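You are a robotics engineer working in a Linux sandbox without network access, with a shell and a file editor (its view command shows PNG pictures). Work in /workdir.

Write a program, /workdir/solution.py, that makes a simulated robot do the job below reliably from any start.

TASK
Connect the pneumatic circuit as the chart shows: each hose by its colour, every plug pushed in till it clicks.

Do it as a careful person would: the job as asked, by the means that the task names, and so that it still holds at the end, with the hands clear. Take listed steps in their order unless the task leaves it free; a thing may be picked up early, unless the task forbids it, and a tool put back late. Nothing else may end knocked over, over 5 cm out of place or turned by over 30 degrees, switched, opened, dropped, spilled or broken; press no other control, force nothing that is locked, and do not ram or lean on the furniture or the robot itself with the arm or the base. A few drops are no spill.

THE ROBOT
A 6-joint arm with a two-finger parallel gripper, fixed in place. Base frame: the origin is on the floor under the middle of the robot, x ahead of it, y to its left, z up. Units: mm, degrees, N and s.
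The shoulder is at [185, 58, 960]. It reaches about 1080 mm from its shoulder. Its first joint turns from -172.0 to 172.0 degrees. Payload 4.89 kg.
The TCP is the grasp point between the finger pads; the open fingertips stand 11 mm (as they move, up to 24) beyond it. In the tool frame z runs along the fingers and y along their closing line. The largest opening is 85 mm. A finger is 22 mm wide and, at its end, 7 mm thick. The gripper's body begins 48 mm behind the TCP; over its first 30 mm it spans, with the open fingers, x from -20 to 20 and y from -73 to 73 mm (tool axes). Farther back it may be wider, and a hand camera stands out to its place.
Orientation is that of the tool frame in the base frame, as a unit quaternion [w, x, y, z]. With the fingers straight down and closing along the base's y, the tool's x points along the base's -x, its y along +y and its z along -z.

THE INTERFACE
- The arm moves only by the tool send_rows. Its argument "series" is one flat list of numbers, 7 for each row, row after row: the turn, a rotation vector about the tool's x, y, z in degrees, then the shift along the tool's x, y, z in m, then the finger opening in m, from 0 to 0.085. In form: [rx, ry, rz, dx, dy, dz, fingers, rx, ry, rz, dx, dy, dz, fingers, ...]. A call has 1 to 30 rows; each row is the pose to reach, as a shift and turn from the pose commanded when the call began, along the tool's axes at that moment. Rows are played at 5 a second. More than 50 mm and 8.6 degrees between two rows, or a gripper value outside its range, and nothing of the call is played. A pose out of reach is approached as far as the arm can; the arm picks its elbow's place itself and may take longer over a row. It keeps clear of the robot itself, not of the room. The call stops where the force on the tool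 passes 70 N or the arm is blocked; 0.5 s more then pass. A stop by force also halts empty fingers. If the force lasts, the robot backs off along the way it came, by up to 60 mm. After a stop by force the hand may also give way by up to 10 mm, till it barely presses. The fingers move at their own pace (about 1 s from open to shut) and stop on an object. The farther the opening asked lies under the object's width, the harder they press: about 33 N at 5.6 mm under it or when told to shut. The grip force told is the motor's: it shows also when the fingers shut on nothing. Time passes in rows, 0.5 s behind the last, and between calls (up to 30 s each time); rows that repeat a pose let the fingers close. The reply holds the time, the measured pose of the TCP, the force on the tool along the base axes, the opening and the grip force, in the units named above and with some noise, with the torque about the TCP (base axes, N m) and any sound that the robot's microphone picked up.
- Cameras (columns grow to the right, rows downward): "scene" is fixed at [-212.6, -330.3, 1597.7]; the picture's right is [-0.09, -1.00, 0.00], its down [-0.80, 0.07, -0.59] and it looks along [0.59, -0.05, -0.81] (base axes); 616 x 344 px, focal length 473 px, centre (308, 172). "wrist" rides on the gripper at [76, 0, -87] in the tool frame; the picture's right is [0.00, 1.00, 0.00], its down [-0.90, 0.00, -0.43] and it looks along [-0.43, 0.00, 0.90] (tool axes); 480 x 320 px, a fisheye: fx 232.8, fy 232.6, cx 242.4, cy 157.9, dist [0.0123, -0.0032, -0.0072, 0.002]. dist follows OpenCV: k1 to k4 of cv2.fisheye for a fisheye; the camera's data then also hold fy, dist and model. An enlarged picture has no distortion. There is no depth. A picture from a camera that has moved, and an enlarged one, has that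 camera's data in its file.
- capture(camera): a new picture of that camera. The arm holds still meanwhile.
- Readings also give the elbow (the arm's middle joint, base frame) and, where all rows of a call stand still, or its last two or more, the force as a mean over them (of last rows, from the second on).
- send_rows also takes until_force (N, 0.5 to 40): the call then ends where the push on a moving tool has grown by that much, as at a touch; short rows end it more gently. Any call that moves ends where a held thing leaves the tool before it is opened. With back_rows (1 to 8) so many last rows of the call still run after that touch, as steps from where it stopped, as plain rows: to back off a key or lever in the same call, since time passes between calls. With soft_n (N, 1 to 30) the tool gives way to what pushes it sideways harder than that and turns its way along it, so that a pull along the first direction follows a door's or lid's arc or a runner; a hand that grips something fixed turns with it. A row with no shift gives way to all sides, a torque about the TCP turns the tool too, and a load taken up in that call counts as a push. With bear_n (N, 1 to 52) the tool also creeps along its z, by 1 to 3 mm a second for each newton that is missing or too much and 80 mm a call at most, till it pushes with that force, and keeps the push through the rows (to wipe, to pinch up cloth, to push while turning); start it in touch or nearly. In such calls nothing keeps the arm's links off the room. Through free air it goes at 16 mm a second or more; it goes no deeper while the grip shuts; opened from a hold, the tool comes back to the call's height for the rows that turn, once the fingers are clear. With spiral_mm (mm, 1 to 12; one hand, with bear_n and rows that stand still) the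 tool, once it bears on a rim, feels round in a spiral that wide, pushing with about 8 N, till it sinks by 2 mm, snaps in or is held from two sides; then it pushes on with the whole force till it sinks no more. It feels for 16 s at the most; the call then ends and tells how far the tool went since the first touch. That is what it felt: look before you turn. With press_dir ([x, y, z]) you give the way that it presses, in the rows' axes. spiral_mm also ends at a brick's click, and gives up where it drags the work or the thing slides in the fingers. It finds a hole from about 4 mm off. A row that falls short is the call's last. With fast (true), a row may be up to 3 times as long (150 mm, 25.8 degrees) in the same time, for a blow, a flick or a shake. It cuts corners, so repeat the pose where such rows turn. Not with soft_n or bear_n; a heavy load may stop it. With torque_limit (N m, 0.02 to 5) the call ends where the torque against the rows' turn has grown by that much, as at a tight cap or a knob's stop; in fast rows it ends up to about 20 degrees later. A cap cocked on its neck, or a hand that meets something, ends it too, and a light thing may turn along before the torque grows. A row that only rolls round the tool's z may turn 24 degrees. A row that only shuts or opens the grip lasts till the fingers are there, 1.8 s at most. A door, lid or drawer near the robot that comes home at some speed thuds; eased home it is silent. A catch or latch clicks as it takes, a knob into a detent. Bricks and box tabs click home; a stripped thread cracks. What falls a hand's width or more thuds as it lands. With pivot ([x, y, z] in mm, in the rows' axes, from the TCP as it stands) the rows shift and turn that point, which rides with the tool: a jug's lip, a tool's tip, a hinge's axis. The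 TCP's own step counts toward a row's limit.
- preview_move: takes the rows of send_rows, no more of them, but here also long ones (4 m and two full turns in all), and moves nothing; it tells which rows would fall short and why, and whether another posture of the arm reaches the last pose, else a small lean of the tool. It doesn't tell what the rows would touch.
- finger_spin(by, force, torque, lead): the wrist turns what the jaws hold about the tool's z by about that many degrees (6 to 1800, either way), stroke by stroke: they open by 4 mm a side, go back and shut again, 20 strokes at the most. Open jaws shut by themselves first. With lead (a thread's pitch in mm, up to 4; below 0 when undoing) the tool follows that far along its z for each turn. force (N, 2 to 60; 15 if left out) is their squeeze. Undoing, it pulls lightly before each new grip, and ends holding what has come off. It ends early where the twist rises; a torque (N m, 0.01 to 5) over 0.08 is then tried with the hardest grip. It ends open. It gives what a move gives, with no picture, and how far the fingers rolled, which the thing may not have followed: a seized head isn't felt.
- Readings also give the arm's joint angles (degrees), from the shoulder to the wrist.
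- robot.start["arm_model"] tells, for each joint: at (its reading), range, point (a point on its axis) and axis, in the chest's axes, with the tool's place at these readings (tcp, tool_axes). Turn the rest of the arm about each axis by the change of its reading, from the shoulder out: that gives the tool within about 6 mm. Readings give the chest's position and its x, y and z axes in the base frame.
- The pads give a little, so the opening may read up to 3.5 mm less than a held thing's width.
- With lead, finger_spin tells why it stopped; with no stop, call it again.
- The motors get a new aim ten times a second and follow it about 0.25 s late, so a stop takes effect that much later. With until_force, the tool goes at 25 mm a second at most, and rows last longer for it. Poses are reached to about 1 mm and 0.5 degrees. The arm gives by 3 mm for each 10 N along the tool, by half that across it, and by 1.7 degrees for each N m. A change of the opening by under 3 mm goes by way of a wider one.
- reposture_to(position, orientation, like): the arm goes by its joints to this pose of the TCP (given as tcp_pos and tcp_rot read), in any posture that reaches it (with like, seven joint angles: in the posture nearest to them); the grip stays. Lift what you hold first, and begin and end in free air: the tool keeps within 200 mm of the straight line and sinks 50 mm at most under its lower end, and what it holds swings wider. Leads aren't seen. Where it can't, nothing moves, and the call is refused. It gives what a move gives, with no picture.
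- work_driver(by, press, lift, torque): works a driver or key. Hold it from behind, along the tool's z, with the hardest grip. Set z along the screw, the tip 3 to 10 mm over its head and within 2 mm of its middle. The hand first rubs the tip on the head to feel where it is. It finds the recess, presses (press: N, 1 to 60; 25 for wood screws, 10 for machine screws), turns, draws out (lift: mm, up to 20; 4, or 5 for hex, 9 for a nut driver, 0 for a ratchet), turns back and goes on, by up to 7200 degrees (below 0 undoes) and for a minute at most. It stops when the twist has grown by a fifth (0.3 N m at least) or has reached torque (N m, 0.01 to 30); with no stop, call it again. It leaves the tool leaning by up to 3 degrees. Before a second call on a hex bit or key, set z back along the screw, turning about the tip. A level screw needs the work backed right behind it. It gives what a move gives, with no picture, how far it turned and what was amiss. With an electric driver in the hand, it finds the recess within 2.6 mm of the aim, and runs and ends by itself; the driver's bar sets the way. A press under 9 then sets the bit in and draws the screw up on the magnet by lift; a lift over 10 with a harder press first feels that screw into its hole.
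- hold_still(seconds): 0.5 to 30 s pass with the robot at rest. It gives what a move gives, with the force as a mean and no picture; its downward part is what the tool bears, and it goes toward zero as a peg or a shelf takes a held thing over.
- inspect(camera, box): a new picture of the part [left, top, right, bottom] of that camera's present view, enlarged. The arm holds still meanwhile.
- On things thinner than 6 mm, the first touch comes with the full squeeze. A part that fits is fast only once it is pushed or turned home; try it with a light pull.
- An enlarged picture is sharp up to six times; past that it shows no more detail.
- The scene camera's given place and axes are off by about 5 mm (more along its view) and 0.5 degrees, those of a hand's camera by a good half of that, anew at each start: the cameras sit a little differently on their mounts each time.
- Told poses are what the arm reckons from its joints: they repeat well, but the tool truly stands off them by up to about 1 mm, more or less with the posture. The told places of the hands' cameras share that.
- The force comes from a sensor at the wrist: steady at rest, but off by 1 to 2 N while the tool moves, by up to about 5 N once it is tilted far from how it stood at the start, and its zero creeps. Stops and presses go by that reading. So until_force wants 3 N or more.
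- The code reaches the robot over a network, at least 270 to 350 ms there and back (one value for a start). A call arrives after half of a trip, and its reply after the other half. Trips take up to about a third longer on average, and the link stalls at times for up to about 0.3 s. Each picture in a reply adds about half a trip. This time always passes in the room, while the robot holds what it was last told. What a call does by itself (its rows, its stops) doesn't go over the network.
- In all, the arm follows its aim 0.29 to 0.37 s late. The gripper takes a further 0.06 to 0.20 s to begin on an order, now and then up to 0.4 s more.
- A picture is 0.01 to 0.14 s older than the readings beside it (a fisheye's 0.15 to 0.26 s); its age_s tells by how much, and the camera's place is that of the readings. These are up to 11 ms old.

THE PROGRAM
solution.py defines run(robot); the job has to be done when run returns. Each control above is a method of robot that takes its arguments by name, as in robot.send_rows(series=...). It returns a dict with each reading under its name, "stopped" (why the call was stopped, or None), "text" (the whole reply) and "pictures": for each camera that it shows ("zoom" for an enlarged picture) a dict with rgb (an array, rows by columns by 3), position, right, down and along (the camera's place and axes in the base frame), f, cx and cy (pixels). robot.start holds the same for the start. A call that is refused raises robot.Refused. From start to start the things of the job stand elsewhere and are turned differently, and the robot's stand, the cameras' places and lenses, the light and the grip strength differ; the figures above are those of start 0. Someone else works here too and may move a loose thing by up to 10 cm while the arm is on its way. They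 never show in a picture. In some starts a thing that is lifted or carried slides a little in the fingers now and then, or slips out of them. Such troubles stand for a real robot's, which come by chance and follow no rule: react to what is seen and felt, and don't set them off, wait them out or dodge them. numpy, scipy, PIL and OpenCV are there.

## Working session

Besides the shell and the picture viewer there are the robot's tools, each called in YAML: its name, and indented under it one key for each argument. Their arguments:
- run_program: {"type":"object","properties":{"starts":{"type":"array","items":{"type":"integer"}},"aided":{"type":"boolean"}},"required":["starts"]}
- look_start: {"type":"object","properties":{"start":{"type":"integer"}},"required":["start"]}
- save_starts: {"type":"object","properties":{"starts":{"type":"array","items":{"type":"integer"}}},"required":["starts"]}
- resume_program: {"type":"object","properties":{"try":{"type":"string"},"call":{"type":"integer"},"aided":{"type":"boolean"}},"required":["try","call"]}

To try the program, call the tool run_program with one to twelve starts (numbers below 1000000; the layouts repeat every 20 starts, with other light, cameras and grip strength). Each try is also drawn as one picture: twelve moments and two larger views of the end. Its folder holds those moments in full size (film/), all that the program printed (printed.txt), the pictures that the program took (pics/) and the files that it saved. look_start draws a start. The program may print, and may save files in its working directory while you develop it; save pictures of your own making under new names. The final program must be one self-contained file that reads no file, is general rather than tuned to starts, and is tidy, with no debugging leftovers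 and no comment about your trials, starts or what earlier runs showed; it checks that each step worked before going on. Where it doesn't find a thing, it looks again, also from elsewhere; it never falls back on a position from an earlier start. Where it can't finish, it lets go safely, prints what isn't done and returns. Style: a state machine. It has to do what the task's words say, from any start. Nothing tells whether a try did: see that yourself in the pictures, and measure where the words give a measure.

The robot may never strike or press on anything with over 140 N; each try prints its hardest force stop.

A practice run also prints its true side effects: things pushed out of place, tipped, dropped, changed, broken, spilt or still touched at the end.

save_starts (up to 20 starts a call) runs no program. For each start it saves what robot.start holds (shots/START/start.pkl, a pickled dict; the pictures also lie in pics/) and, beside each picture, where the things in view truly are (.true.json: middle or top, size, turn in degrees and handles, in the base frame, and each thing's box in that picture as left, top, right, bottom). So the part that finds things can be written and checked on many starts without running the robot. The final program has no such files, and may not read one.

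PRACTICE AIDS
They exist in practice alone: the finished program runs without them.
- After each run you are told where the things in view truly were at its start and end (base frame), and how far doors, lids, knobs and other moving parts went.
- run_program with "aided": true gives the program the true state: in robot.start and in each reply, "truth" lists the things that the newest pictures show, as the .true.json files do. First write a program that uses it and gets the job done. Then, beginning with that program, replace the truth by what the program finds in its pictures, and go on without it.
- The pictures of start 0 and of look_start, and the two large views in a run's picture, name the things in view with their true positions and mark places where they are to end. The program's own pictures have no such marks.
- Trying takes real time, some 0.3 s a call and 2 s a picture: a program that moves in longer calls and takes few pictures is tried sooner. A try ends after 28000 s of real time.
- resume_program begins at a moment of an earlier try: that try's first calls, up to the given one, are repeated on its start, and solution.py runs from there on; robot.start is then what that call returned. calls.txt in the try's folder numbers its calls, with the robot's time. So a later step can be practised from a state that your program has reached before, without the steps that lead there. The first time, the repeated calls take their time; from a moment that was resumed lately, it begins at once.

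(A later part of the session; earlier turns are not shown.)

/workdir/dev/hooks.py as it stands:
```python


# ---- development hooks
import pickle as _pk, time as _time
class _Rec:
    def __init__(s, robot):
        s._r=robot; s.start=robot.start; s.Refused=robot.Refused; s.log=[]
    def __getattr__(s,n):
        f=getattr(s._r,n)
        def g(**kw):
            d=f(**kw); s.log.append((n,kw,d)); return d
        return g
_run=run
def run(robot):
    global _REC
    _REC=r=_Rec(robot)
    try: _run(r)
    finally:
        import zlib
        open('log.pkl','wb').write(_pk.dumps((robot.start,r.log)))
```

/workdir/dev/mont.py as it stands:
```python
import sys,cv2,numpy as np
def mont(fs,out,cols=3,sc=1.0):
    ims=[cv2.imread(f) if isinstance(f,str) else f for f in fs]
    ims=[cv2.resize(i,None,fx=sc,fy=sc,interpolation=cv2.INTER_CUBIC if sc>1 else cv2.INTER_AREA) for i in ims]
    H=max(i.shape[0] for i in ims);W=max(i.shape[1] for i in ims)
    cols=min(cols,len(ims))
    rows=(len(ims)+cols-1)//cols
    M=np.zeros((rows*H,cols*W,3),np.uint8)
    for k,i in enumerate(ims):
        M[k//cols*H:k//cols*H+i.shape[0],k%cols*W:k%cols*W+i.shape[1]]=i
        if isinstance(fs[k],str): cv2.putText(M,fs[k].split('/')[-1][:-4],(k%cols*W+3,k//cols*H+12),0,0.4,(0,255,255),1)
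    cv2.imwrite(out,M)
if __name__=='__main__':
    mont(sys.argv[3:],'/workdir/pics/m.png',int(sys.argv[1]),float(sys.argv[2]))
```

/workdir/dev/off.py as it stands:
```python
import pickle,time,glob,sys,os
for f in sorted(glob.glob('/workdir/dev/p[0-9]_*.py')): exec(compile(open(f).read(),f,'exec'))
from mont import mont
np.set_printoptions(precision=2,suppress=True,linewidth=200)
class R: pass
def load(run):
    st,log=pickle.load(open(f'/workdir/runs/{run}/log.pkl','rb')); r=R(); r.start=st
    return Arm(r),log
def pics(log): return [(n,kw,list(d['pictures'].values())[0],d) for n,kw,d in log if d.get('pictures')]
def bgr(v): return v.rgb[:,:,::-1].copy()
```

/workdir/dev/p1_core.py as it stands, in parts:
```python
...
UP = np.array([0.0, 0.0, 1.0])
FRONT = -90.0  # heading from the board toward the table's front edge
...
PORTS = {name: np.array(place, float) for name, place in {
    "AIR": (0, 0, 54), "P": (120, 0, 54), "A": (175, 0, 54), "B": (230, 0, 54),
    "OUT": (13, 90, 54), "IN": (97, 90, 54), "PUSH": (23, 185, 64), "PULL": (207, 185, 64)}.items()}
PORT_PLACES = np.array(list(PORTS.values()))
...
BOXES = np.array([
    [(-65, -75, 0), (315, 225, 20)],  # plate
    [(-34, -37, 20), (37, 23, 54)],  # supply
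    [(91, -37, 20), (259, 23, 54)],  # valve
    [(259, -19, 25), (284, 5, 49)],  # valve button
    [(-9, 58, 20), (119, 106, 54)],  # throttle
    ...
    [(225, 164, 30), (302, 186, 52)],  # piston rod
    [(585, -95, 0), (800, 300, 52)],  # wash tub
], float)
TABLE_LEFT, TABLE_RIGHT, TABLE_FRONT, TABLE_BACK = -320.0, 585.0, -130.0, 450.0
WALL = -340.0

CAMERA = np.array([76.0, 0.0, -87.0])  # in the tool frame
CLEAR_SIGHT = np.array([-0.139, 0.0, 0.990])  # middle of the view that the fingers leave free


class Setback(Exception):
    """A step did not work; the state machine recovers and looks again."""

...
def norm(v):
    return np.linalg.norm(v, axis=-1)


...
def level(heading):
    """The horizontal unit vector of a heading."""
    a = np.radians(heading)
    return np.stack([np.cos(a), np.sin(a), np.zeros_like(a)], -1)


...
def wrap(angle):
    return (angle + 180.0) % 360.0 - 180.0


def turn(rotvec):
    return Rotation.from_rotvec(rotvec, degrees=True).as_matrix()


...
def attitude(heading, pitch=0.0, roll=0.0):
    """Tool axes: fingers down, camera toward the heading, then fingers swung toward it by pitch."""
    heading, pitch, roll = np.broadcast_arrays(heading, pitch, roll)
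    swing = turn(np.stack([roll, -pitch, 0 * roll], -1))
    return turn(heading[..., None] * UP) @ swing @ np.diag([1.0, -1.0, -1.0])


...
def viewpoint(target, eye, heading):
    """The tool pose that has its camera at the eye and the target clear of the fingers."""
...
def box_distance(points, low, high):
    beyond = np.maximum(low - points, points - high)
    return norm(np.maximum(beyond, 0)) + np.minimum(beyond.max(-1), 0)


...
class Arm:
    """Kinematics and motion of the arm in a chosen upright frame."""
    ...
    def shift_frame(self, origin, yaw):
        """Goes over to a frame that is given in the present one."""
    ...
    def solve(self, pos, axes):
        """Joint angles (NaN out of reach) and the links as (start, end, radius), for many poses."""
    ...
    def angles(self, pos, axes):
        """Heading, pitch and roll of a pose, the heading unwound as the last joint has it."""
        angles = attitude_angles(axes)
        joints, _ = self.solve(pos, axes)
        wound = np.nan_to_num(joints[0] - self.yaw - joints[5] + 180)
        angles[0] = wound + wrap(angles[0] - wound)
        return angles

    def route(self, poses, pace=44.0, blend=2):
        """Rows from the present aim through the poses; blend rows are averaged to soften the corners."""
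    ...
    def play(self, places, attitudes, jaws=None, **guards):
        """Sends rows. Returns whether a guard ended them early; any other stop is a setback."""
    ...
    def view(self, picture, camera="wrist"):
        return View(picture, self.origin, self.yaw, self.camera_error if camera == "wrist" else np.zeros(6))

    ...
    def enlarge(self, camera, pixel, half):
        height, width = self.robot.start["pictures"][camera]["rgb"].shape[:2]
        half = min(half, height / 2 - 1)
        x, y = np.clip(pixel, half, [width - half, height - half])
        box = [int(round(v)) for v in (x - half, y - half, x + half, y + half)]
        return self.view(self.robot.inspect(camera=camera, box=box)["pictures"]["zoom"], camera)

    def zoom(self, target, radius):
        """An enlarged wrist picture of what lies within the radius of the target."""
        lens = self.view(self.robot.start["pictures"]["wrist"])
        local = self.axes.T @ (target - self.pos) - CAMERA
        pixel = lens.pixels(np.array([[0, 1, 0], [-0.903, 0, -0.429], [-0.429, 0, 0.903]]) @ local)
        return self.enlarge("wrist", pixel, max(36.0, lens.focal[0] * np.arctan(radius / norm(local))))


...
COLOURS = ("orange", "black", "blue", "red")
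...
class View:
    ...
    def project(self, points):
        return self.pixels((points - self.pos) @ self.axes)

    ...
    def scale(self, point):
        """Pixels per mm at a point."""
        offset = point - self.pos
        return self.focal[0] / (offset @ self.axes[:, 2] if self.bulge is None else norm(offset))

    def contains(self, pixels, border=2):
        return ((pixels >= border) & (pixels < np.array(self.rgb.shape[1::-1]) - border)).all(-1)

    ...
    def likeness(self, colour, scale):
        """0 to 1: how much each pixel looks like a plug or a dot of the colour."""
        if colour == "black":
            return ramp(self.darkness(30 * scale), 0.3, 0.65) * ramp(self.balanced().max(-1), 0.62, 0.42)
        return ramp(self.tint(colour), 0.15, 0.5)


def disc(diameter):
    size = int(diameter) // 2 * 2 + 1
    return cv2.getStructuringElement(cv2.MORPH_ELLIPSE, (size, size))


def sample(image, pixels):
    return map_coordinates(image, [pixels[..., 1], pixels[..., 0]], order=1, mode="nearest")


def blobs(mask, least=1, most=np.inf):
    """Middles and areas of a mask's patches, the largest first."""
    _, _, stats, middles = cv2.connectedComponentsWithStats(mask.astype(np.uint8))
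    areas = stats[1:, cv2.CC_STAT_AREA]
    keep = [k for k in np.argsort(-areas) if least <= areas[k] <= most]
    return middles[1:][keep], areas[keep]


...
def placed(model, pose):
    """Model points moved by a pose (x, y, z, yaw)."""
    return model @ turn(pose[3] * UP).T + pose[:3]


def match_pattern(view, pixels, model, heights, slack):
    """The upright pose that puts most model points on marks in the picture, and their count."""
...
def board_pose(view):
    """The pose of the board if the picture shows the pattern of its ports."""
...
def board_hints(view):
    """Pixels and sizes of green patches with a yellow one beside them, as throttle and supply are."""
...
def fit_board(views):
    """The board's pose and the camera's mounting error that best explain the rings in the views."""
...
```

View /workdir/pics/m.png

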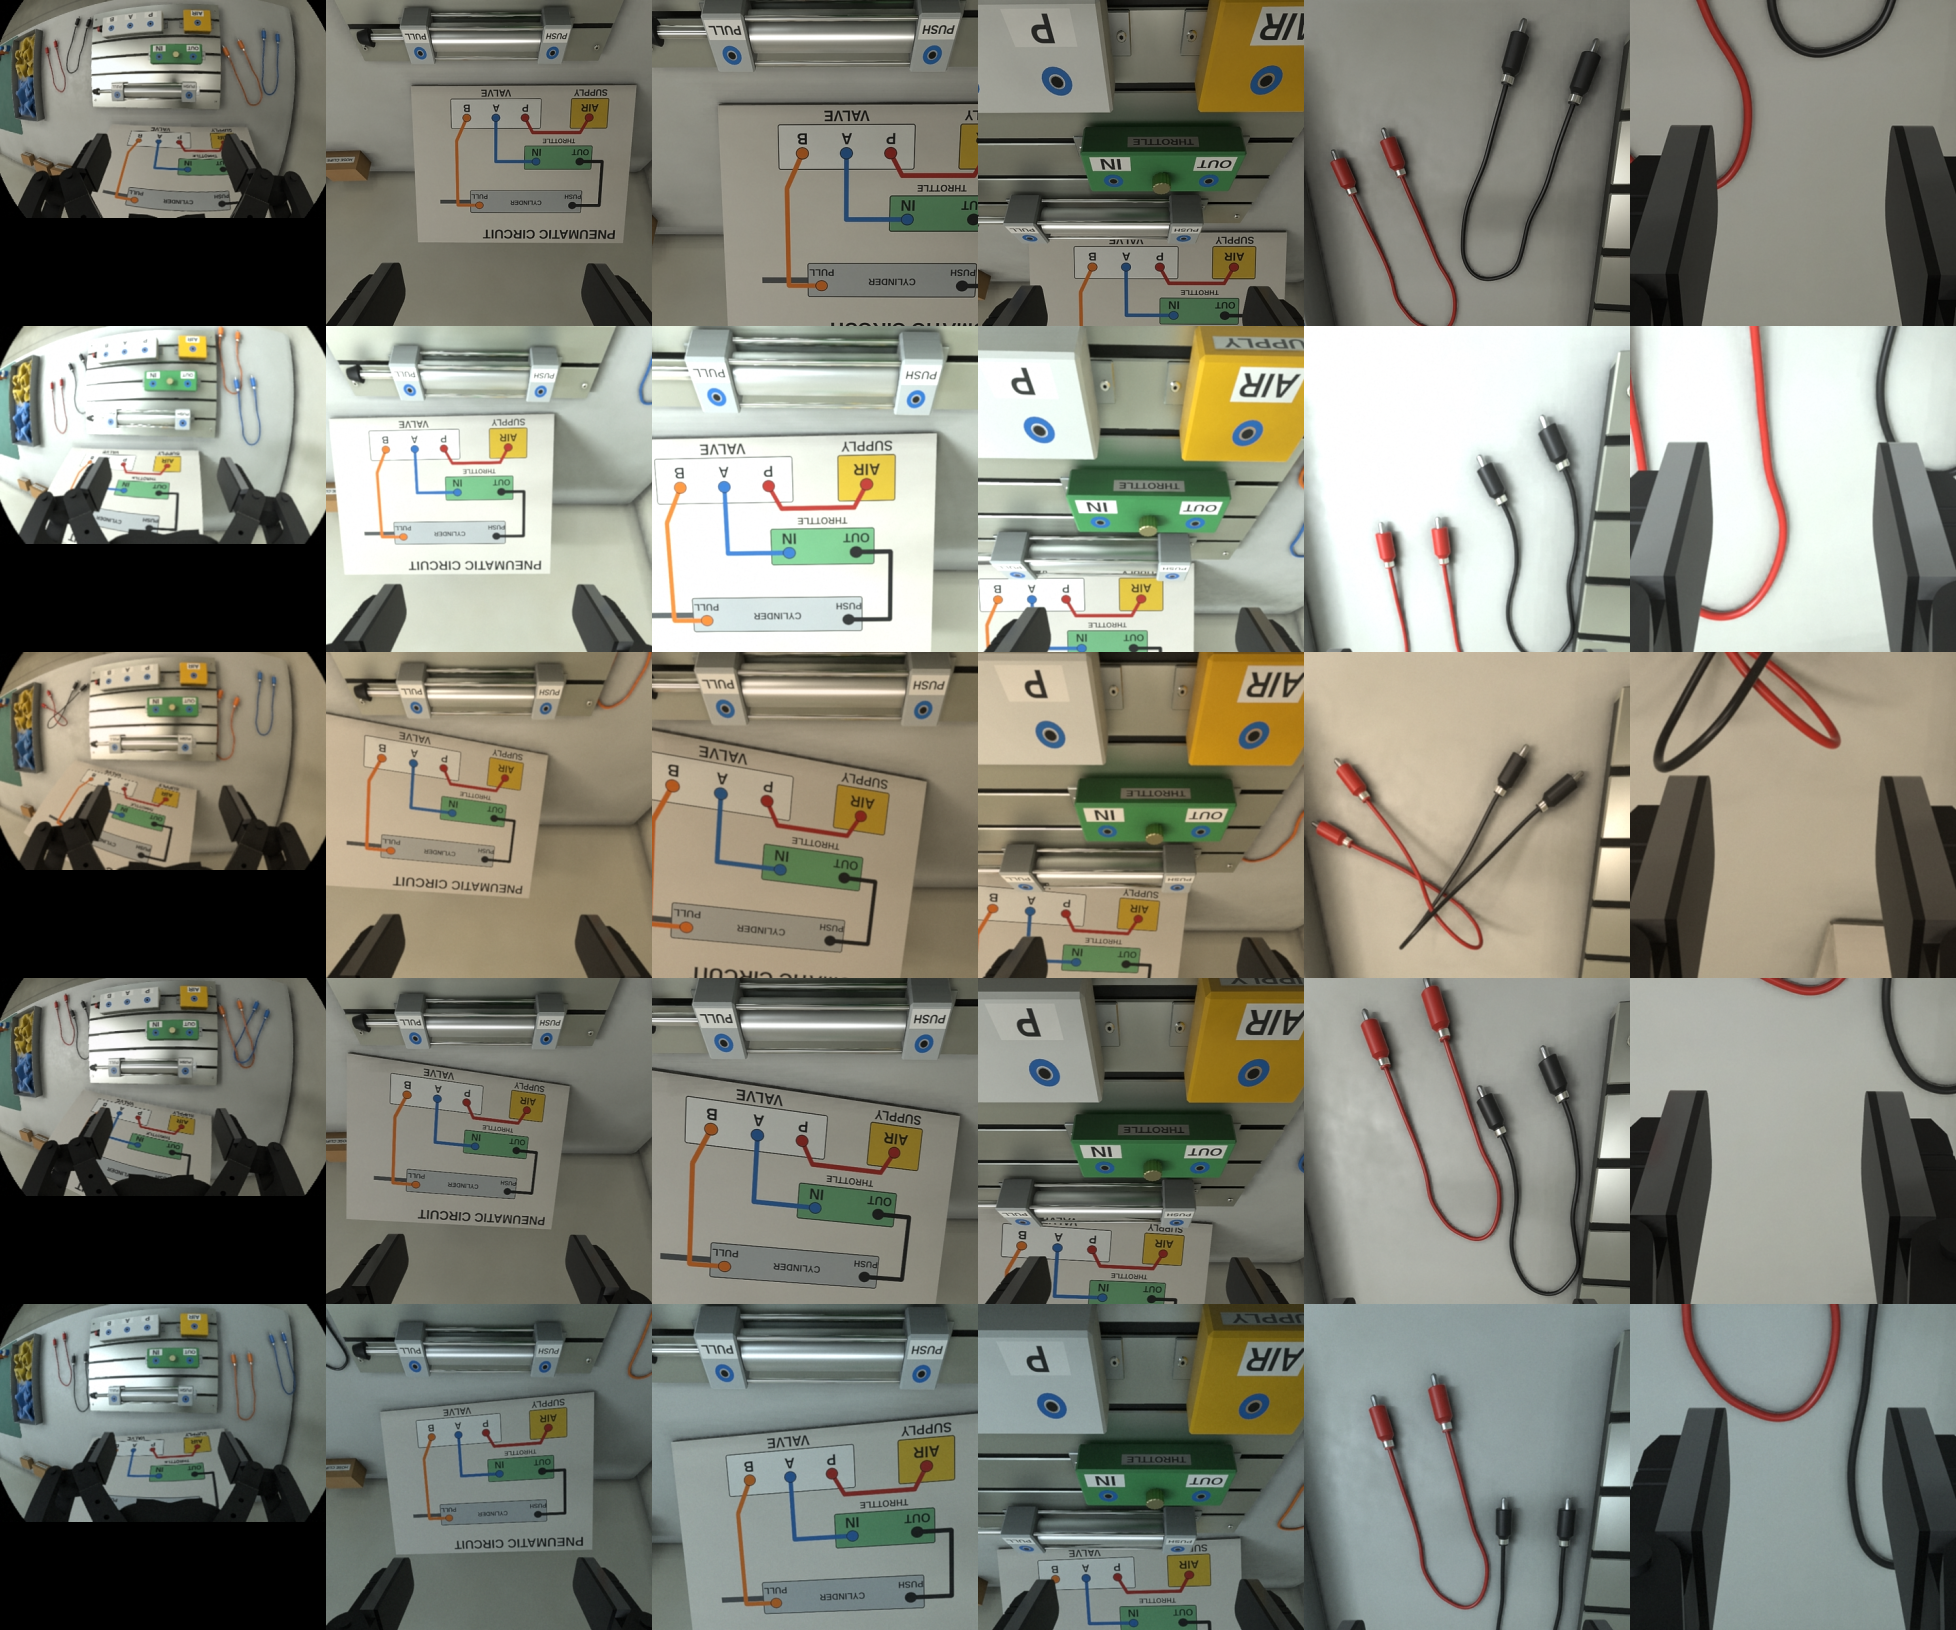

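```bash
cd /workdir; cat shots/3/pics/*scene.true.json | head -c 5000; ls shots/3 shots/3/pics; cat dev/e3.py dev/e4.py dev/e5.py | head -150
```

```text
{"time_s": 0.0, "things": [{"name": "red hose", "centre": [343.0, -612.0, 743.0], "corners": [[279.0, -550.0, 747.0], [255.0, -596.0, 747.0], [392.0, -657.0, 742.0], [412.0, -631.0, 742.0]], "top_z": 747.0, "box": [338, 75, 384, 104]}, {"name": "red hose plug", "centre": [262.0, -541.0, 747.0], "size": [14.0, 14.0, 42.0], "yaw": -117.0, "tilt": 90, "foot_top_z": [740.0, 754.0], "box": [377, 103, 389, 109]}, {"name": "red hose plug", "centre": [238.0, -587.0, 747.0], "size": [14.0, 14.0, 42.0], "yaw": -118.0, "tilt": 90, "foot_top_z": [740.0, 754.0], "box": [384, 91, 396, 97]}, {"name": "blue hose", "centre": [850.0, -106.0, 743.0], "corners": [[811.0, -26.0, 747.0], [772.0, -61.0, 747.0], [890.0, -168.0, 742.0], [910.0, -143.0, 742.0]], "top_z": 747.0, "box": [171, 210, 213, 259]}, {"name": "blue hose plug", "centre": [798.0, -12.0, 747.0], "size": [14.0, 14.0, 42.0], "yaw": -137.0, "tilt": 90, "foot_top_z": [740.0, 754.0], "box": [197, 258, 207, 270]}, {"name": "blue hose plug", "centre": [760.0, -48.0, 747.0], "size": [14.0, 14.0, 42.0], "yaw": -137.0, "tilt": 90, "foot_top_z": [740.0, 754.0], "box": [212, 246, 222, 258]}, {"name": "black hose", "centre": [360.0, -503.0, 743.0], "corners": [[297.0, -440.0, 747.0], [379.0, -571.0, 742.0], [410.0, -549.0, 742.0], [343.0, -415.0, 747.0]], "top_z": 747.0, "box": [338, 97, 373, 140]}, {"name": "black hose plug", "centre": [335.0, -399.0, 747.0], "size": [14.0, 14.0, 42.0], "yaw": -152.0, "tilt": 90, "foot_top_z": [740.0, 754.0], "box": [358, 139, 365, 151]}, {"name": "black hose plug", "centre": [289.0, -423.0, 747.0], "size": [14.0, 14.0, 42.0], "yaw": -152.0, "tilt": 90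, "foot_top_z": [740.0, 754.0], "box": [372, 133, 380, 144]}, {"name": "orange hose", "centre": [824.0, -188.0, 743.0], "corners": [[750.0, -138.0, 747.0], [734.0, -187.0, 747.0], [883.0, -228.0, 742.0], [894.0, -195.0, 742.0]], "top_z": 747.0, "box": [178, 190, 230, 222]}, {"name": "orange hose plug", "centre": [732.0, -132.0, 747.0], "size": [14.0, 14.0, 42.0], "yaw": -107.0, "tilt": 90, "foot_top_z": [740.0, 754.0], "box": [222, 220, 236, 227]}, {"name": "orange hose plug", "centre": [717.0, -182.0, 747.0], "size": [14.0, 14.0, 42.0], "yaw": -107.0, "tilt": 90, "foot_top_z": [740.0, 754.0], "box": [229, 204, 243, 211]}, {"name": "yellow cloth", "centre": [136.0, -691.0, 757.0], "corners": [[140.0, -555.0, 745.0], [15.0, -693.0, 745.0], [152.0, -810.0, 745.0], [260.0, -675.0, 745.0]], "top_z": 791.0, "own_corners": [[260.0, -675.0, 745.0], [140.0, -555.0, 745.0], [15.0, -693.0, 745.0], [152.0, -810.0, 745.0]], "lies_open": 0.45, "box": [386, 41, 453, 97]}, {"name": "grey wash tub", "centre": [200.0, -752.0, 762.0], "size": [200.0, 370.0, 45.0], "yaw": -135.0, "tilt": 0, "foot_top_z": [740.0, 785.0], "box": [343, 0, 462, 105]}, {"name": "lens cleaner bottle", "centre": [-28.0, -757.0, 784.0], "size": [32.0, 32.0, 84.0], "yaw": -135.0, "tilt": 0, "foot_top_z": [742.0, 826.0], "box": [459, 37, 475, 59]}]}shots/3:
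pics
start.pkl

shots/3/pics:
000_scene.json
000_scene.png
000_scene.true.json
000_wrist.json
000_wrist.png
000_wrist.true.json
def run(robot):
    a=Arm(robot); up=np.array([0,0,1.])
    c=np.array([165,-633,747.]); h=125; d=np.array([np.cos(np.radians(h)),np.sin(np.radians(h)),0])
    R=hand(h,45); corner=np.array([-11,0,24.])
    front=c+d*11
    cp=front-d*18; cp[2]=741
    p=cp-R@corner
    brief('above',a.move(p+up*60,R,g=30))
    brief('near',a.move(p+up*6,hold=2))
    brief('touch',a.move(p-up*6,step=1,until_force=4))
    brief('hold',a.take(robot.hold_still(seconds=0.5)))
    brief('up',a.move(a.p+up*1.0,hold=2))
    brief('up',a.move(a.cp+up*0.5,hold=2))
    robot.inspect(camera='wrist',box=[180,130,300,250]); shot(robot,c,50)
    brief('close',a.move(g=0,hold=2))
    tipT=a.R.T@(c+d*21-a.p); print(tipT)
    truth(robot.inspect(camera='wrist',box=[180,130,300,250]),'red'); shot(robot,c,50)
    brief('lift',a.move(a.cp+up*100,step=20))
    truth(robot.inspect(camera='wrist',box=[180,130,300,250]),'red'); truth(shot(robot,a.p,100),'red')
    brief('lift',a.move(a.cp+up*150,hand(h,0),step=20))
    truth(robot.inspect(camera='wrist',box=[180,130,300,250]),'red'); truth(shot(robot,a.p-up*100,150),'red')
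    brief('lift',a.move(a.cp+up*150,hand(135,-45),step=20))
    truth(robot.inspect(camera='wrist',box=[180,130,300,250]),'red'); truth(shot(robot,a.p-up*150,200),'red')
    truth(shot(robot,a.p-up*150,200),'red')
    P=np.array([349.4,-384.68,793.6]); R=hand(135,-45)
    p=P-R@tipT
    brief('over',a.move(p+up*300,step=20));truth(shot(robot,a.p-up*150,200),'red')
    brief('over',a.move(p+up*150,step=20));truth(shot(robot,a.p-up*50,150),'red')
    brief('over',a.move(p+up*5,step=20,hold=2));truth(shot(robot,a.p,100),'red');shot(robot,P,50)
    truth(robot.inspect(camera='wrist',box=[180,130,300,250]),'red')
def run(robot):
    a=Arm(robot); up=np.array([0,0,1.])
    a.g=0
    for k in range(14):
        d=a.move(a.cp-up*(3 if k<2 else 1.5),hold=2); brief('down',d); print(a.cp)
        if k%2==1: truth(robot.inspect(camera='wrist',box=[180,130,300,250]),'red hose plug')
        if d['wrist_force'][2]>25: break
    brief('up',a.move(a.cp+up*4,hold=2))
    brief('up',a.move(a.cp+up*2,hold=2))
    brief('up',a.move(a.cp+up*1,hold=2))
    truth(robot.inspect(camera='wrist',box=[180,130,300,250]),'red hose plug')
    brief('open',a.move(g=30,hold=1))
    truth(robot.inspect(camera='wrist',box=[180,130,300,250]),'red hose plug')
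    brief('back',a.move(a.cp-a.R[:,2]*60))
    truth(robot.inspect(camera='wrist',box=[180,100,300,220]),'red hose')
    shot(robot,[349.4,-384.68,793.6],50)
def run(robot):
    a=Arm(robot); up=np.array([0,0,1.])
    a.g=0
    tipT=np.array([13.85,-0.33,38.92]); R0=hand(135,-45)
    P=np.array([337.5,-371.8,831.0])+R0@tipT
    U=np.array([-.707,-.707,0]);V=np.array([.707,-.707,0])
    for du,dv,t in [(1.5,0,0),(2.5,0,0),(3.5,0,0),(4.5,0,0),(-2.5,0,0),(-3.5,0,0),(0,2.5,0),(0,3.5,0),(0,-2.5,0),(0,-3.5,0),(0,0,6),(0,0,10),(0,0,15),(0,0,22),(0,0,30)]:
        R=hand(135,-45+t); p=P+U*du+V*dv-R@tipT
        a.move(p+up*4,R,hold=1)
        d=a.move(p-up*6,step=1.5,hold=2)
        e=a.p+a.R@tipT-P
        print(du,dv,t,np.round([e@U,e@V,e[2]],1),d['mean force'],d['wrist_torque'],d.get('heard'))
        d=a.move(p+up*5,step=3,hold=1); print('    ',d['wrist_force'],d.get('heard'))
    truth(robot.inspect(camera='wrist',box=[200,145,280,225]),'red hose plug')
```

```bash
cd /workdir/dev; cat > t8.py <<'E'
exec(open('off.py').read())
import collections
for s in (3,5,6,12,16):
    a,log=load(f'008_start{s}'); o,y,e=pickle.load(open(f'cal_{s}.pkl','rb'))
    seen={}
    for n,kw,d in [(0,0,a.robot.start)]+log:
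        for t in d.get('truth',[]) or []:
            if 'centre' in t and 'hose plug' not in t['name'] and not t['name'].endswith('hose') and 'port' not in t['name']:
                c=turn(-y*UP)@(np.array(t['centre'])-o); seen[t['name'],tuple(np.round(c/20))]=(c.round(),t.get('size'),round(wrap(t.get('yaw',0)-y)))
    print(s, turn(-y*UP)@(a.shoulder-o))
    for k,v in seen.items():
        if v[0][0]<720: print('   ',k[0],*v)
E
python3 t8.py; grep -v '^\[' ../runs/006_start18/printed.txt | cut -c1-170 | grep -E '^(down|up|open|back)'
ls ../runs/005_start18/pics | grep png | tr '\n' ' '
```

```text
3 [ 251.6  -527.16  220.  ]
    yellow cloth [687.  15.  17.] None 135
    grey wash tub [685. 103.  22.] [200.0, 370.0, 45.0] 0
    circuit chart [ 50. 380. 133.] [420.0, 193.0, 265.0] 0
    blue cloth [682. 191.  17.] None 135
5 [ 250.99 -478.65  220.82]
    circuit chart [181. 371. 134.] [420.0, 193.0, 265.0] 2
    grey wash tub [683. 102.  23.] [200.0, 370.0, 45.0] 0
    yellow cloth [687.  13.  18.] None 135
    blue cloth [681. 190.  18.] None 135
6 [ 102.65 -477.47  220.3 ]
    circuit chart [209. 370. 133.] [420.0, 193.0, 265.0] -12
    yellow cloth [688.  15.  17.] None 135
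    grey wash tub [685. 103.  22.] [200.0, 370.0, 45.0] 0
    blue cloth [682. 192.  17.] None 135
12 [ 202.28 -530.03  220.46]
    circuit chart [164. 380. 133.] [420.0, 193.0, 265.0] -10
    grey wash tub [685. 100.  22.] [200.0, 370.0, 45.0] 0
    yellow cloth [689.  12.  17.] None 135
    blue cloth [682. 189.  17.] None 135
16 [ 102.29 -476.91  220.3 ]
    circuit chart [106. 394. 133.] [420.0, 193.0, 265.0] 7
    grey wash tub [685. 103.  22.] [200.0, 370.0, 45.0] 0
    yellow cloth [688.  15.  17.] None 135
    blue cloth [683. 192.  17.] None 135
down time: 39.8 | tcp_pos: [337.1, -371.5, 832.7] | wrist_force: [0.4, 0.4, 1.2] | mean force: [0.27, 0.28, 1.18] | wrist_torque: [0.04, 0.13, -0.11] | opening: 14.0 | gr
down time: 41.3 | tcp_pos: [337.4, -372.0, 830.5] | wrist_force: [0.4, 0.1, 1.2] | mean force: [0.62, 0.55, 1.33] | wrist_torque: [0.03, 0.05, -0.05] | opening: 14.0 | gr
down time: 43.2 | tcp_pos: [337.4, -372.1, 829.2] | wrist_force: [0.5, 0.1, 3.6] | mean force: [0.63, 0.16, 3.58] | wrist_torque: [0.0, 0.05, -0.08] | opening: 14.0 | gri
down time: 44.8 | tcp_pos: [337.5, -372.1, 828.4] | wrist_force: [0.5, -0.1, 4.7] | mean force: [0.75, 0.13, 4.77] | wrist_torque: [0.01, 0.0, -0.04] | opening: 14.0 | gr
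down time: 46.9 | tcp_pos: [337.4, -371.9, 826.9] | wrist_force: [0.7, 0.3, 7.5] | mean force: [0.93, 0.1, 7.2] | wrist_torque: [-0.04, -0.01, -0.09] | opening: 14.0 | gr
down time: 48.4 | tcp_pos: [337.3, -371.8, 826.5] | wrist_force: [1.3, 0.1, 9.3] | mean force: [1.09, 0.07, 9.2] | wrist_torque: [-0.05, 0.02, -0.09] | opening: 14.0 | gr
down time: 50.4 | tcp_pos: [337.2, -371.8, 825.8] | wrist_force: [1.5, 0.4, 11.0] | mean force: [1.25, 0.4, 11.2] | wrist_torque: [-0.07, -0.03, -0.1] | opening: 14.0 | g
down time: 52.0 | tcp_pos: [337.0, -371.6, 825.0] | wrist_force: [1.4, 0.3, 13.1] | mean force: [1.17, 0.37, 13.12] | wrist_torque: [-0.1, -0.1, -0.07] | opening: 14.0 | 
down time: 53.9 | tcp_pos: [337.5, -371.8, 821.4] | wrist_force: [1.6, -0.3, 9.7] | mean force: [1.72, -0.66, 10.07] | wrist_torque: [-0.13, -0.09, -0.07] | opening: 14.0
down time: 55.5 | tcp_pos: [337.5, -371.8, 821.2] | wrist_force: [1.1, -0.4, 12.8] | mean force: [1.17, -0.12, 12.66] | wrist_torque: [-0.06, -0.1, -0.02] | opening: 14.0
down time: 57.5 | tcp_pos: [337.4, -371.7, 821.1] | wrist_force: [1.0, 0.3, 15.8] | mean force: [1.3, 0.14, 15.46] | wrist_torque: [-0.09, -0.13, -0.02] | opening: 14.0 |
down time: 59.0 | tcp_pos: [337.3, -371.6, 821.0] | wrist_force: [1.5, 0.3, 20.8] | mean force: [1.44, 0.21, 20.59] | wrist_torque: [-0.14, -0.18, -0.03] | opening: 14.0 
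down time: 61.1 | tcp_pos: [337.3, -371.6, 820.9] | wrist_force: [1.7, 0.0, 24.1] | mean force: [1.69, -0.06, 24.11] | wrist_torque: [-0.21, -0.23, -0.04] | opening: 14.0
down time: 62.7 | tcp_pos: [337.4, -371.9, 820.3] | wrist_force: [3.3, -1.0, 27.9] | mean force: [2.79, -0.75, 27.81] | wrist_torque: [-0.29, -0.26, -0.06] | opening: 14.
up time: 64.9 | tcp_pos: [337.7, -372.2, 820.4] | wrist_force: [1.9, 0.4, 15.2] | mean force: [1.98, 0.24, 15.86] | wrist_torque: [-0.17, -0.11, -0.06] | opening: 14.0 | 
up time: 66.4 | tcp_pos: [337.8, -372.2, 820.4] | wrist_force: [2.4, -2.4, 9.4] | mean force: [2.29, -2.25, 9.87] | wrist_torque: [-0.18, -0.06, -0.09] | opening: 14.0 | 
up time: 68.0 | tcp_pos: [337.8, -372.3, 820.5] | wrist_force: [2.2, -2.8, 7.6] | mean force: [2.07, -2.69, 7.68] | wrist_torque: [-0.13, 0.02, -0.11] | opening: 14.0 | g
open time: 70.6 | tcp_pos: [337.8, -372.2, 820.5] | wrist_force: [0.0, 0.3, 1.2] | mean force: [0.28, 0.26, 1.34] | wrist_torque: [0.04, 0.07, -0.07] | opening: 30.4 | gr
back time: 72.4 | tcp_pos: [315.9, -350.4, 847.2] | wrist_force: [0.3, 0.4, 1.0] | wrist_torque: [0.02, 0.09, -0.1] | opening: 30.4 | grip_force: 0.1 | joint angles: [-90
000_scene.png 000_wrist.png 008_zoom.png 009_zoom.png 012_zoom.png 013_zoom.png 016_zoom.png 017_zoom.png 019_zoom.png 020_zoom.png 023_zoom.png 024_zoom.png 025_zoom.png 028_zoom.png 030_zoom.png 033_zoom.png 034_zoom.png 035_zoom.png 
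```

```bash
cd /workdir/dev; ls ../runs/006_start18/pics | grep png | tr '\n' ' '; P=../runs/005_start18/pics; python3 mont.py 4 0.8 $P/008_zoom.png $P/012_zoom.png $P/016_zoom.png $P/023_zoom.png $P/035_zoom.png $P/034_zoom.png $P/033_zoom.png $(ls ../runs/006_start18/pics/*png | tail -1)
```

```text
036_zoom.png 039_zoom.png 043_zoom.png 047_zoom.png 050_zoom.png 054_zoom.png 058_zoom.png 061_zoom.png 066_zoom.png 069_zoom.png 071_zoom.png 072_scene.png 073_zoom.png 
```

View /workdir/pics/m.png

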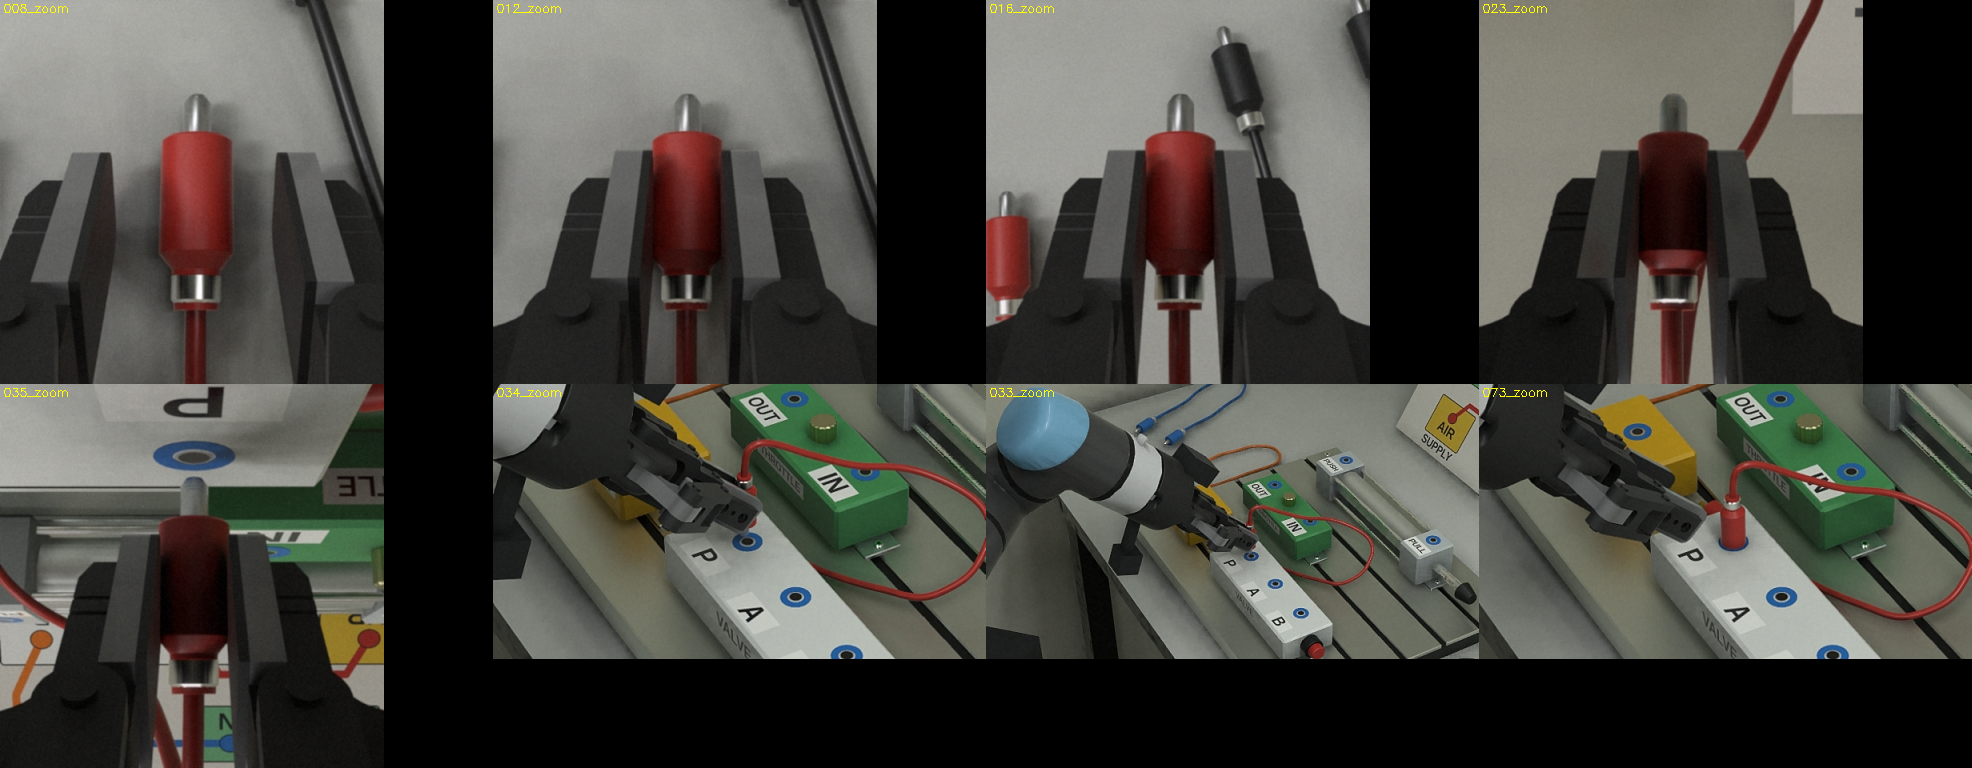

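```bash
cd /workdir/dev; cat > t9.py <<'E'
exec(open('off.py').read())
obs=[];ims=[]
names=list(PORTS)
g=np.array([(-125,57),(-5,57),(50,57),(105,57),(-112,138),(-28,138),(-102,223),(82,223)],float)
col=dict(AIR='red',P='red',A='blue',IN='blue',OUT='black',PUSH='black',B='orange',PULL='orange')
def P3(uv,lean): return np.column_stack([uv[:,0],uv[:,1]*np.sin(np.radians(lean)),uv[:,1]*np.cos(np.radians(lean))])
S=(3,5,6,12,16);poses=[]
for i,s in enumerate(S):
    a,log=load(f'008_start{s}'); o,y,e=pickle.load(open(f'cal_{s}.pkl','rb')); a.shift_frame(o,y); a.camera_error=e
    t=[t for n,kw,d in log for t in d.get('truth',[]) or [] if t['name']=='circuit chart'][0]
    c=turn(-y*UP)@(np.array(t['centre'])-o); yaw=wrap(t['yaw']-y); foot=c-96.5*level(np.array(yaw+90)); foot[2]=0
    pose=np.r_[foot,yaw]; poses.append(pose)
    P=[p for p in pics(log) if p[1]['camera']=='wrist']
    for k in (7,8,9):
        v=a.view(P[k][2]); D=placed(P3(g,25.5),pose); sc=v.scale(D.mean(0)); im=bgr(v)
        for cn in COLOURS:
            m=cv2.morphologyEx((v.likeness(cn,sc)>0.5).astype(np.uint8),cv2.MORPH_OPEN,disc(11*sc))
            px,ar=blobs(m,80*sc*sc,400*sc*sc)
            for p,A in zip(px,ar):
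                cv2.circle(im,tuple(p.round().astype(int)),12,(0,255,0),1)
                d=norm(v.project(D)-p)/sc; j=d.argmin()
                if d[j]<25 and col[names[j]]==cn and v.contains(p,15): obs.append((i,v,j,p))
        if k==7: ims.append(im)
def f(x):
    M=P3(x[:16].reshape(8,2),x[16]); dp=x[17:].reshape(5,3)
    return np.r_[np.concatenate([v.project(placed(M[j],poses[i]+np.r_[dp[i,:2],0,dp[i,2]]))-p for i,v,j,p in obs]),dp.ravel()*0.3]
r=least_squares(f,np.r_[g.ravel(),25.5,np.zeros(15)],loss='soft_l1')
print(len(obs),r.x[:16].reshape(8,2),r.x[16],r.x[17:].reshape(5,3),np.abs(r.fun).mean())
mont(ims,'../pics/m.png',5,0.7)
E
python3 t9.py
```

```text
93 [[-125.86   62.25]
 [  -4.85   62.4 ]
 [  50.73   62.53]
 [ 106.25   62.68]
 [-113.06  143.34]
 [ -27.88  143.4 ]
 [-102.95  228.86]
 [  82.87  229.1 ]] 29.604612483358288 [[-0.21 -2.72  0.18]
 [ 2.16 -0.09  0.05]
 [ 0.32 -1.59  0.15]
 [-0.08  0.02  0.39]
 [-2.26 -3.34 -0.66]] 0.18291855651996317
```

View /workdir/pics/m.png

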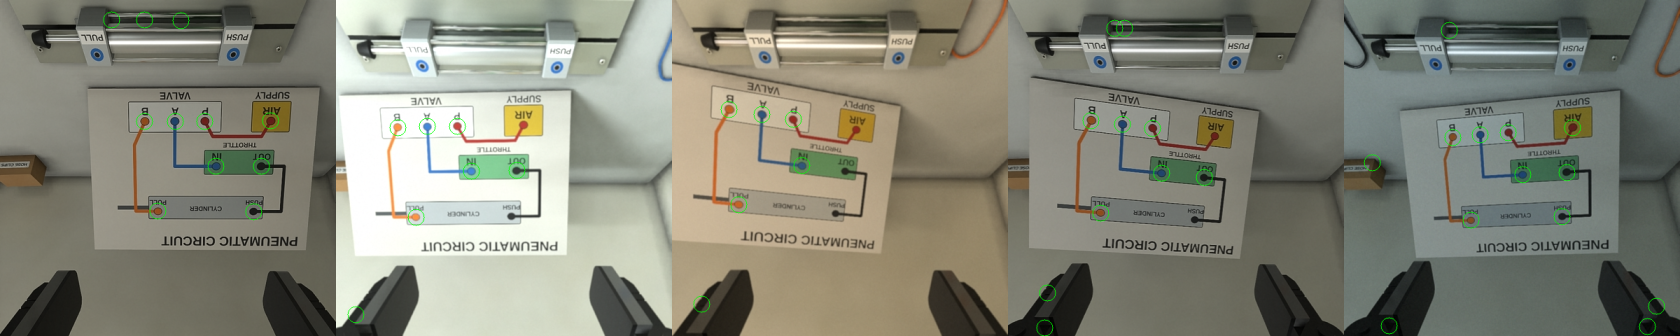

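```bash
cd /workdir/dev; cat > p2_sight.py <<'E'


def read_chart(view):
    """The chart's pose, and the two ports that it gives each colour (None where that is unclear)."""
    scale = view.scale(CHART_PLACE)
    dots = [blobs(cv2.erode((view.likeness(colour, scale) > 0.5).astype(np.uint8), disc(8 * scale)),
                  2, 150 * scale ** 2)[0][:12] for colour in COLOURS]
    pose, count = match_pattern(view, np.vstack(dots), CHART_DOTS, [0.0], 12.0)
    if count < 5 or abs(pose[3]) > 60:
        return None, None
    patches = view.project(placed(CHART_DOTS, pose))[:, None] + 3 * scale * level(np.arange(0, 360, 45.0))[:, :2]
    votes = np.array([sample(view.likeness(colour, scale), patches).mean(1) for colour in COLOURS])
    circuit = {colour: [port for port, vote in zip(PORTS, votes.T) if vote.argmax() == k and vote[k] > 0.4]
               for k, colour in enumerate(COLOURS)}
    return pose, circuit if all(len(ports) == 2 for ports in circuit.values()) else None
E
python3 - <<'E'
s=open('/workdir/dev/p1_core.py').read()
s=s.replace('''WALL = -340.0
''','''WALL = -340.0

# The chart leans back behind the board and shows it at full size; its frame lies in its lower edge.
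CHART_PLACE = np.array([100.0, 350.0, 120.0])
CHART_SLOPE = np.array([0.0, 0.5, 0.866])
CHART_DOTS = np.array([(x - 125, 0, 0) + (y + 62.5) * CHART_SLOPE for x, y, _ in PORT_PLACES])
CHART_BOX = np.array([(-210, 0, 0), (210, 193, 265)], float)
''')
open('/workdir/dev/p1_core.py','w').write(s)
E
cat > p3_room.py <<'E'


# ---------------------------------------------------------------- room

def hand_balls(jaws):
    """The hand as balls (x, y, z, radius) in the tool frame; the fingertips come first."""
    tips = [(x, 3.5, z, 3.5) for x in (-8, 0, 8) for z in (21, 14, 7)]
    finger = [(0, 9, 12, 7), (0, 10, -1, 10), (0, 11, -16, 11), (0, 14, -35, 18), (0, 15, -58, 21)]
    balls = [(x, side * (jaws / 2 + y), z, r) for x, y, z, r in tips + finger for side in (-1, 1)]
    body = [(0, 0, -72, 26), (0, 0, -102, 40), (0, 0, -130, 40), (-44, 0, -106, 20), (-44, 0, -124, 20)]
    camera = [(80, 0, -94, 21), (66, 0, -114, 14), (50, 0, -126, 14)]
    return np.array(balls + body + camera, float)


FINGERTIPS = 18


class Room:
    """What is known of the things on the bench, and how near the arm comes to them."""

    def __init__(self, arm):
        self.arm = arm
        self.chart = None
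        self.hoses = {colour: np.empty((0, 3)) for colour in COLOURS}
        self.plugs = []
        self.seated = {}

    def chart_distance(self, points):
        if self.chart is None:
            return box_distance(points, np.array([-240, 250, 0]), np.array([430, 500, 265]))
        local = (points - self.chart[:3]) @ turn(self.chart[3] * UP)
        return np.maximum(box_distance(local, *CHART_BOX), local @ np.cross([1, 0, 0], CHART_SLOPE))

    def distance(self, points):
        """From the table, the board, the wall, the chart and the rest that must not be touched."""
        near = np.minimum(points[..., 2], np.minimum(points[..., 0] - WALL, self.chart_distance(points) - 8))
        for low, high in [*BOXES, *CLUTTER]:
            near = np.minimum(near, box_distance(points, low, high))
        for port in self.seated:
            near = np.minimum(near, Plug.seated_in(port).distance(points))
        return near

    def balls(self, pos, axes, jaws):
        """Middles and radii of the balls that make up hand, wrist and forearm, for many poses."""
        hand = hand_balls(jaws)
        middles, radii = [pos[..., None, :] + hand[:, :3] @ np.swapaxes(axes, -1, -2)], [hand[:, 3]]
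        _, links = self.arm.solve(pos, axes)
        for name, count in (("wrist 3", 3), ("wrist 2", 3), ("wrist 1", 3), ("forearm", 7)):
            start, end, radius = links[name]
            middles.append(np.linspace(start, end, count, axis=-2))
            radii.append(np.full(count, radius))
        return np.nan_to_num(np.concatenate(middles, -2), nan=-1000.0), np.concatenate(radii)

    def gaps(self, pos, axes, jaws):
        middles, radii = self.balls(pos, axes, jaws)
        return self.distance(middles) - radii

    def allows(self, pos, axes, jaws, gap=5.0):
        return (self.gaps(pos, axes, jaws).min(-1) > gap) & (self.arm.ease(pos, axes) > 0)

    def way(self, poses, **manner):
        """Rows that lead through the poses, by way of the air over the board if the straight way is barred."""
        arm = self.arm
        (here, now), (there, then) = arm.aim, poses[0]
        halfway = attitude((arm.angles(here, now)[0] + arm.angles(there, then)[0]) / 2)
        detours = [[]]
        for height in (TRAVEL_HEIGHT, 300.0, 400.0):
            start, end, hub = (np.maximum(p, [-np.inf, -np.inf, height]) for p in (here, there, HUB))
            detours += [[(start, now), (end, then)], [(start, now), (hub, halfway), (end, then)],
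                        [(start, now), (hub, now), (hub, then), (end, then)]]
        gap = min(15.0, *(self.gaps(*pose, arm.jaws).min() - 2 for pose in [arm.aim, *poses]))
        ease = min(0.0, arm.ease(here, now) - 1)
        for detour in detours:
            places, attitudes = arm.route(detour + poses, **manner)
            if self.gaps(places, attitudes, arm.jaws).min() > gap and arm.ease(places, attitudes).min() > ease:
                return places, attitudes
        raise Setback("there is no clear way")

    def viewpoints(self, target, distance, twist=0.0):
        """Three poses from which the camera looks down on the target, as steeply as the arm allows."""
        spread = 0.21 * distance * level(twist + np.array([15.0, 135.0, 255.0]))
        for share in np.linspace(0, 1, 21):
            middle = (1 - share) * (target + distance * UP) + share * (HUB + 160 * UP + 100 * level(FRONT))
            poses = [viewpoint(target, eye, FRONT) for eye in middle + spread]
            if all(self.allows(*pose, 85.0, 25.0) for pose in poses):
                return poses
        raise Setback("the camera cannot get there")
E
python3 - <<'E'
s=open('/workdir/dev/p1_core.py').read()
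s=s.replace('''    [(585, -95, 0), (800, 300, 52)],  # wash tub
], float)
''','''], float)
CLUTTER = np.array([
    [(583, -95, 0), (800, 300, 55)],  # wash tub
    [(350, 330, 0), (800, 500, 70)],  # cartons along the back
], float)
''')
s=s.replace('''CAMERA = np''','''TRAVEL_HEIGHT = 200.0
HUB = np.array([130.0, 40.0, 240.0])  # free air over the board
CAMERA = np''',1)
open('/workdir/dev/p1_core.py','w').write(s)
E
cat > e7.py <<'E'
def run(robot):
    arm=Arm(robot); pose=None
    views={c:arm.view(robot.start['pictures'][c],c) for c in('wrist','scene')}
    for c,v in views.items():
        if pose is None: pose=board_pose(v)
    for c in ('scene','wrist'):
        for px,h in board_hints(views[c]):
            if pose is None: pose=board_pose(arm.enlarge(c,px,h))
    arm.shift_frame(pose[:3],pose[3]); room=Room(arm)
    def go(t,e,h):
        arm.play(*room.way([viewpoint(np.array(t,float),np.array(e,float),h)]))
    mid=np.array([115,90,54.]); near=np.array([85,50,54.]); vs=[]
    for t,e,h,r in [(mid,(115,-20,440),FRONT,150),(mid,(30,30,340),FRONT-75,150),(mid,(200,30,340),FRONT+75,150),(near,(85,-30,230),FRONT,115)]:
        go(t,e,h); vs.append(arm.zoom(t,r))
    p,arm.camera_error,n=fit_board(vs); arm.shift_frame(p[:3],p[3])
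    _pk.dump((arm.origin,arm.yaw,arm.camera_error),open('cal.pkl','wb'))
    go(CHART_PLACE,(100,-20,400),FRONT); room.chart,c=read_chart(arm.zoom(CHART_PLACE,270)); print(n,room.chart is not None,c is not None)
    for t in [(-165,70,0),(125,75,40),(435,70,0)]:
        t=np.array(t,float)
        for p in room.viewpoints(t,420): arm.play(*room.way([p])); arm.zoom(t,200)
    pl={}
    for n,kw,d in robot.log[-18:]:
        for t in d.get('truth',[]) or []:
            if t['name'].endswith('plug'): pl[t['name']]=turn(-arm.yaw*UP)@(np.array(t['centre'])-arm.origin)
    for t in pl.values():
        for p in room.viewpoints(t,280): arm.play(*room.way([p])); arm.zoom(t,60)
    rng=np.random.default_rng(int(abs(arm.shoulder[0])*100)); out=[]
    while len(out)<120:
        pos=np.array([rng.uniform(-100,400),rng.uniform(-120,100),rng.uniform(20,300)]); A=attitude(rng.uniform(-180,180),rng.choice([-45.,45,-55,-20]))
        e=arm.ease(pos,A)
        if not -25<e<25: continue
        s,F=arm.aim
        d=robot._r.preview_move(series=np.r_[Rotation.from_matrix(F.T@A).as_rotvec(degrees=True),(pos-s)@F/1000,0.03].tolist())
        out.append((pos,A,d['text']))
    _pk.dump(out,open('prev.pkl','wb'))
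E
cat p1_core.py p2_sight.py p3_room.py e7.py hooks.py > ../solution.py
cat > t9.py <<'E'
exec(open('off.py').read())
for s in (3,5,6,12,16):
    a,log=load(f'008_start{s}'); o,y,e=pickle.load(open(f'cal_{s}.pkl','rb')); a.shift_frame(o,y); a.camera_error=e
    P=[p for p in pics(log) if p[1]['camera']=='wrist']
    r=read_chart(a.view(P[7][2])); print(r)
    room=Room(a); room.chart=r[0]
    for t in [(-165,70,0),(125,75,40),(435,70,0)]:
        t0=time.time(); vp=room.viewpoints(np.array(t,float),420); w=room.way(vp[:1]); print(np.mean([p+A@CAMERA for p,A in vp],0),len(w[0]),round(time.time()-t0,2),end=' ')
    print()
E
python3 t9.py
```

```text
(array([ 53.74, 274.02,   0.  ,   4.16]), None)
[-91.25  37.5  415.  ] 17 0.02 [125.  75. 460.] 12 0.01 [435.  70. 420.] 9 0.01 
(array([191.32, 266.69,   0.  ,   6.37]), None)
[-120.75   50.5   417.  ] 9 0.01 [125.  75. 460.] 10 0.01 [435.  70. 420.] 16 0.01 
(array([192.69, 266.87,   0.  ,  -7.48]), None)
[-165.   70.  420.] 9 0.01 [125.  75. 460.] 9 0.01 [435.  70. 420.] 15 0.01 
(None, None)
[-106.   44.  416.] 9 0.02 [125.  75. 460.] 9 0.01 [435.  70. 420.] 11 0.01 
(None, None)
[-165.   70.  420.] 9 0.01 [125.  75. 460.] 9 0.01 [435.  70. 420.] 12 0.01 
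```

```bash
cd /workdir/dev; sed -i 's/(y + 62.5) \* CHART_SLOPE/(0.9 * y + 62.5) * CHART_SLOPE/; s/shows it at full size/shows it at about full size/' p1_core.py; python3 t9.py | grep array; cat p1_core.py p2_sight.py p3_room.py e7.py hooks.py > ../solution.py
```

```text
(array([ 50.93, 280.98,   0.  ,   0.5 ]), {'orange': ['B', 'PULL'], 'black': ['OUT', 'PUSH'], 'blue': ['A', 'IN'], 'red': ['AIR', 'P']})
(array([187.54, 273.96,   0.  ,   2.06]), {'orange': ['B', 'PULL'], 'black': ['OUT', 'PUSH'], 'blue': ['A', 'IN'], 'red': ['AIR', 'P']})
(array([190.6 , 274.27,   0.  , -11.55]), {'orange': ['B', 'PULL'], 'black': ['OUT', 'PUSH'], 'blue': ['A', 'IN'], 'red': ['AIR', 'P']})
(array([148.25, 284.6 ,   0.  ,  -9.33]), {'orange': ['B', 'PULL'], 'black': ['OUT', 'PUSH'], 'blue': ['A', 'IN'], 'red': ['AIR', 'P']})
(array([116.35, 294.13,   0.  ,   6.62]), {'orange': ['B', 'PULL'], 'black': ['OUT', 'PUSH'], 'blue': ['A', 'IN'], 'red': ['AIR', 'P']})
```

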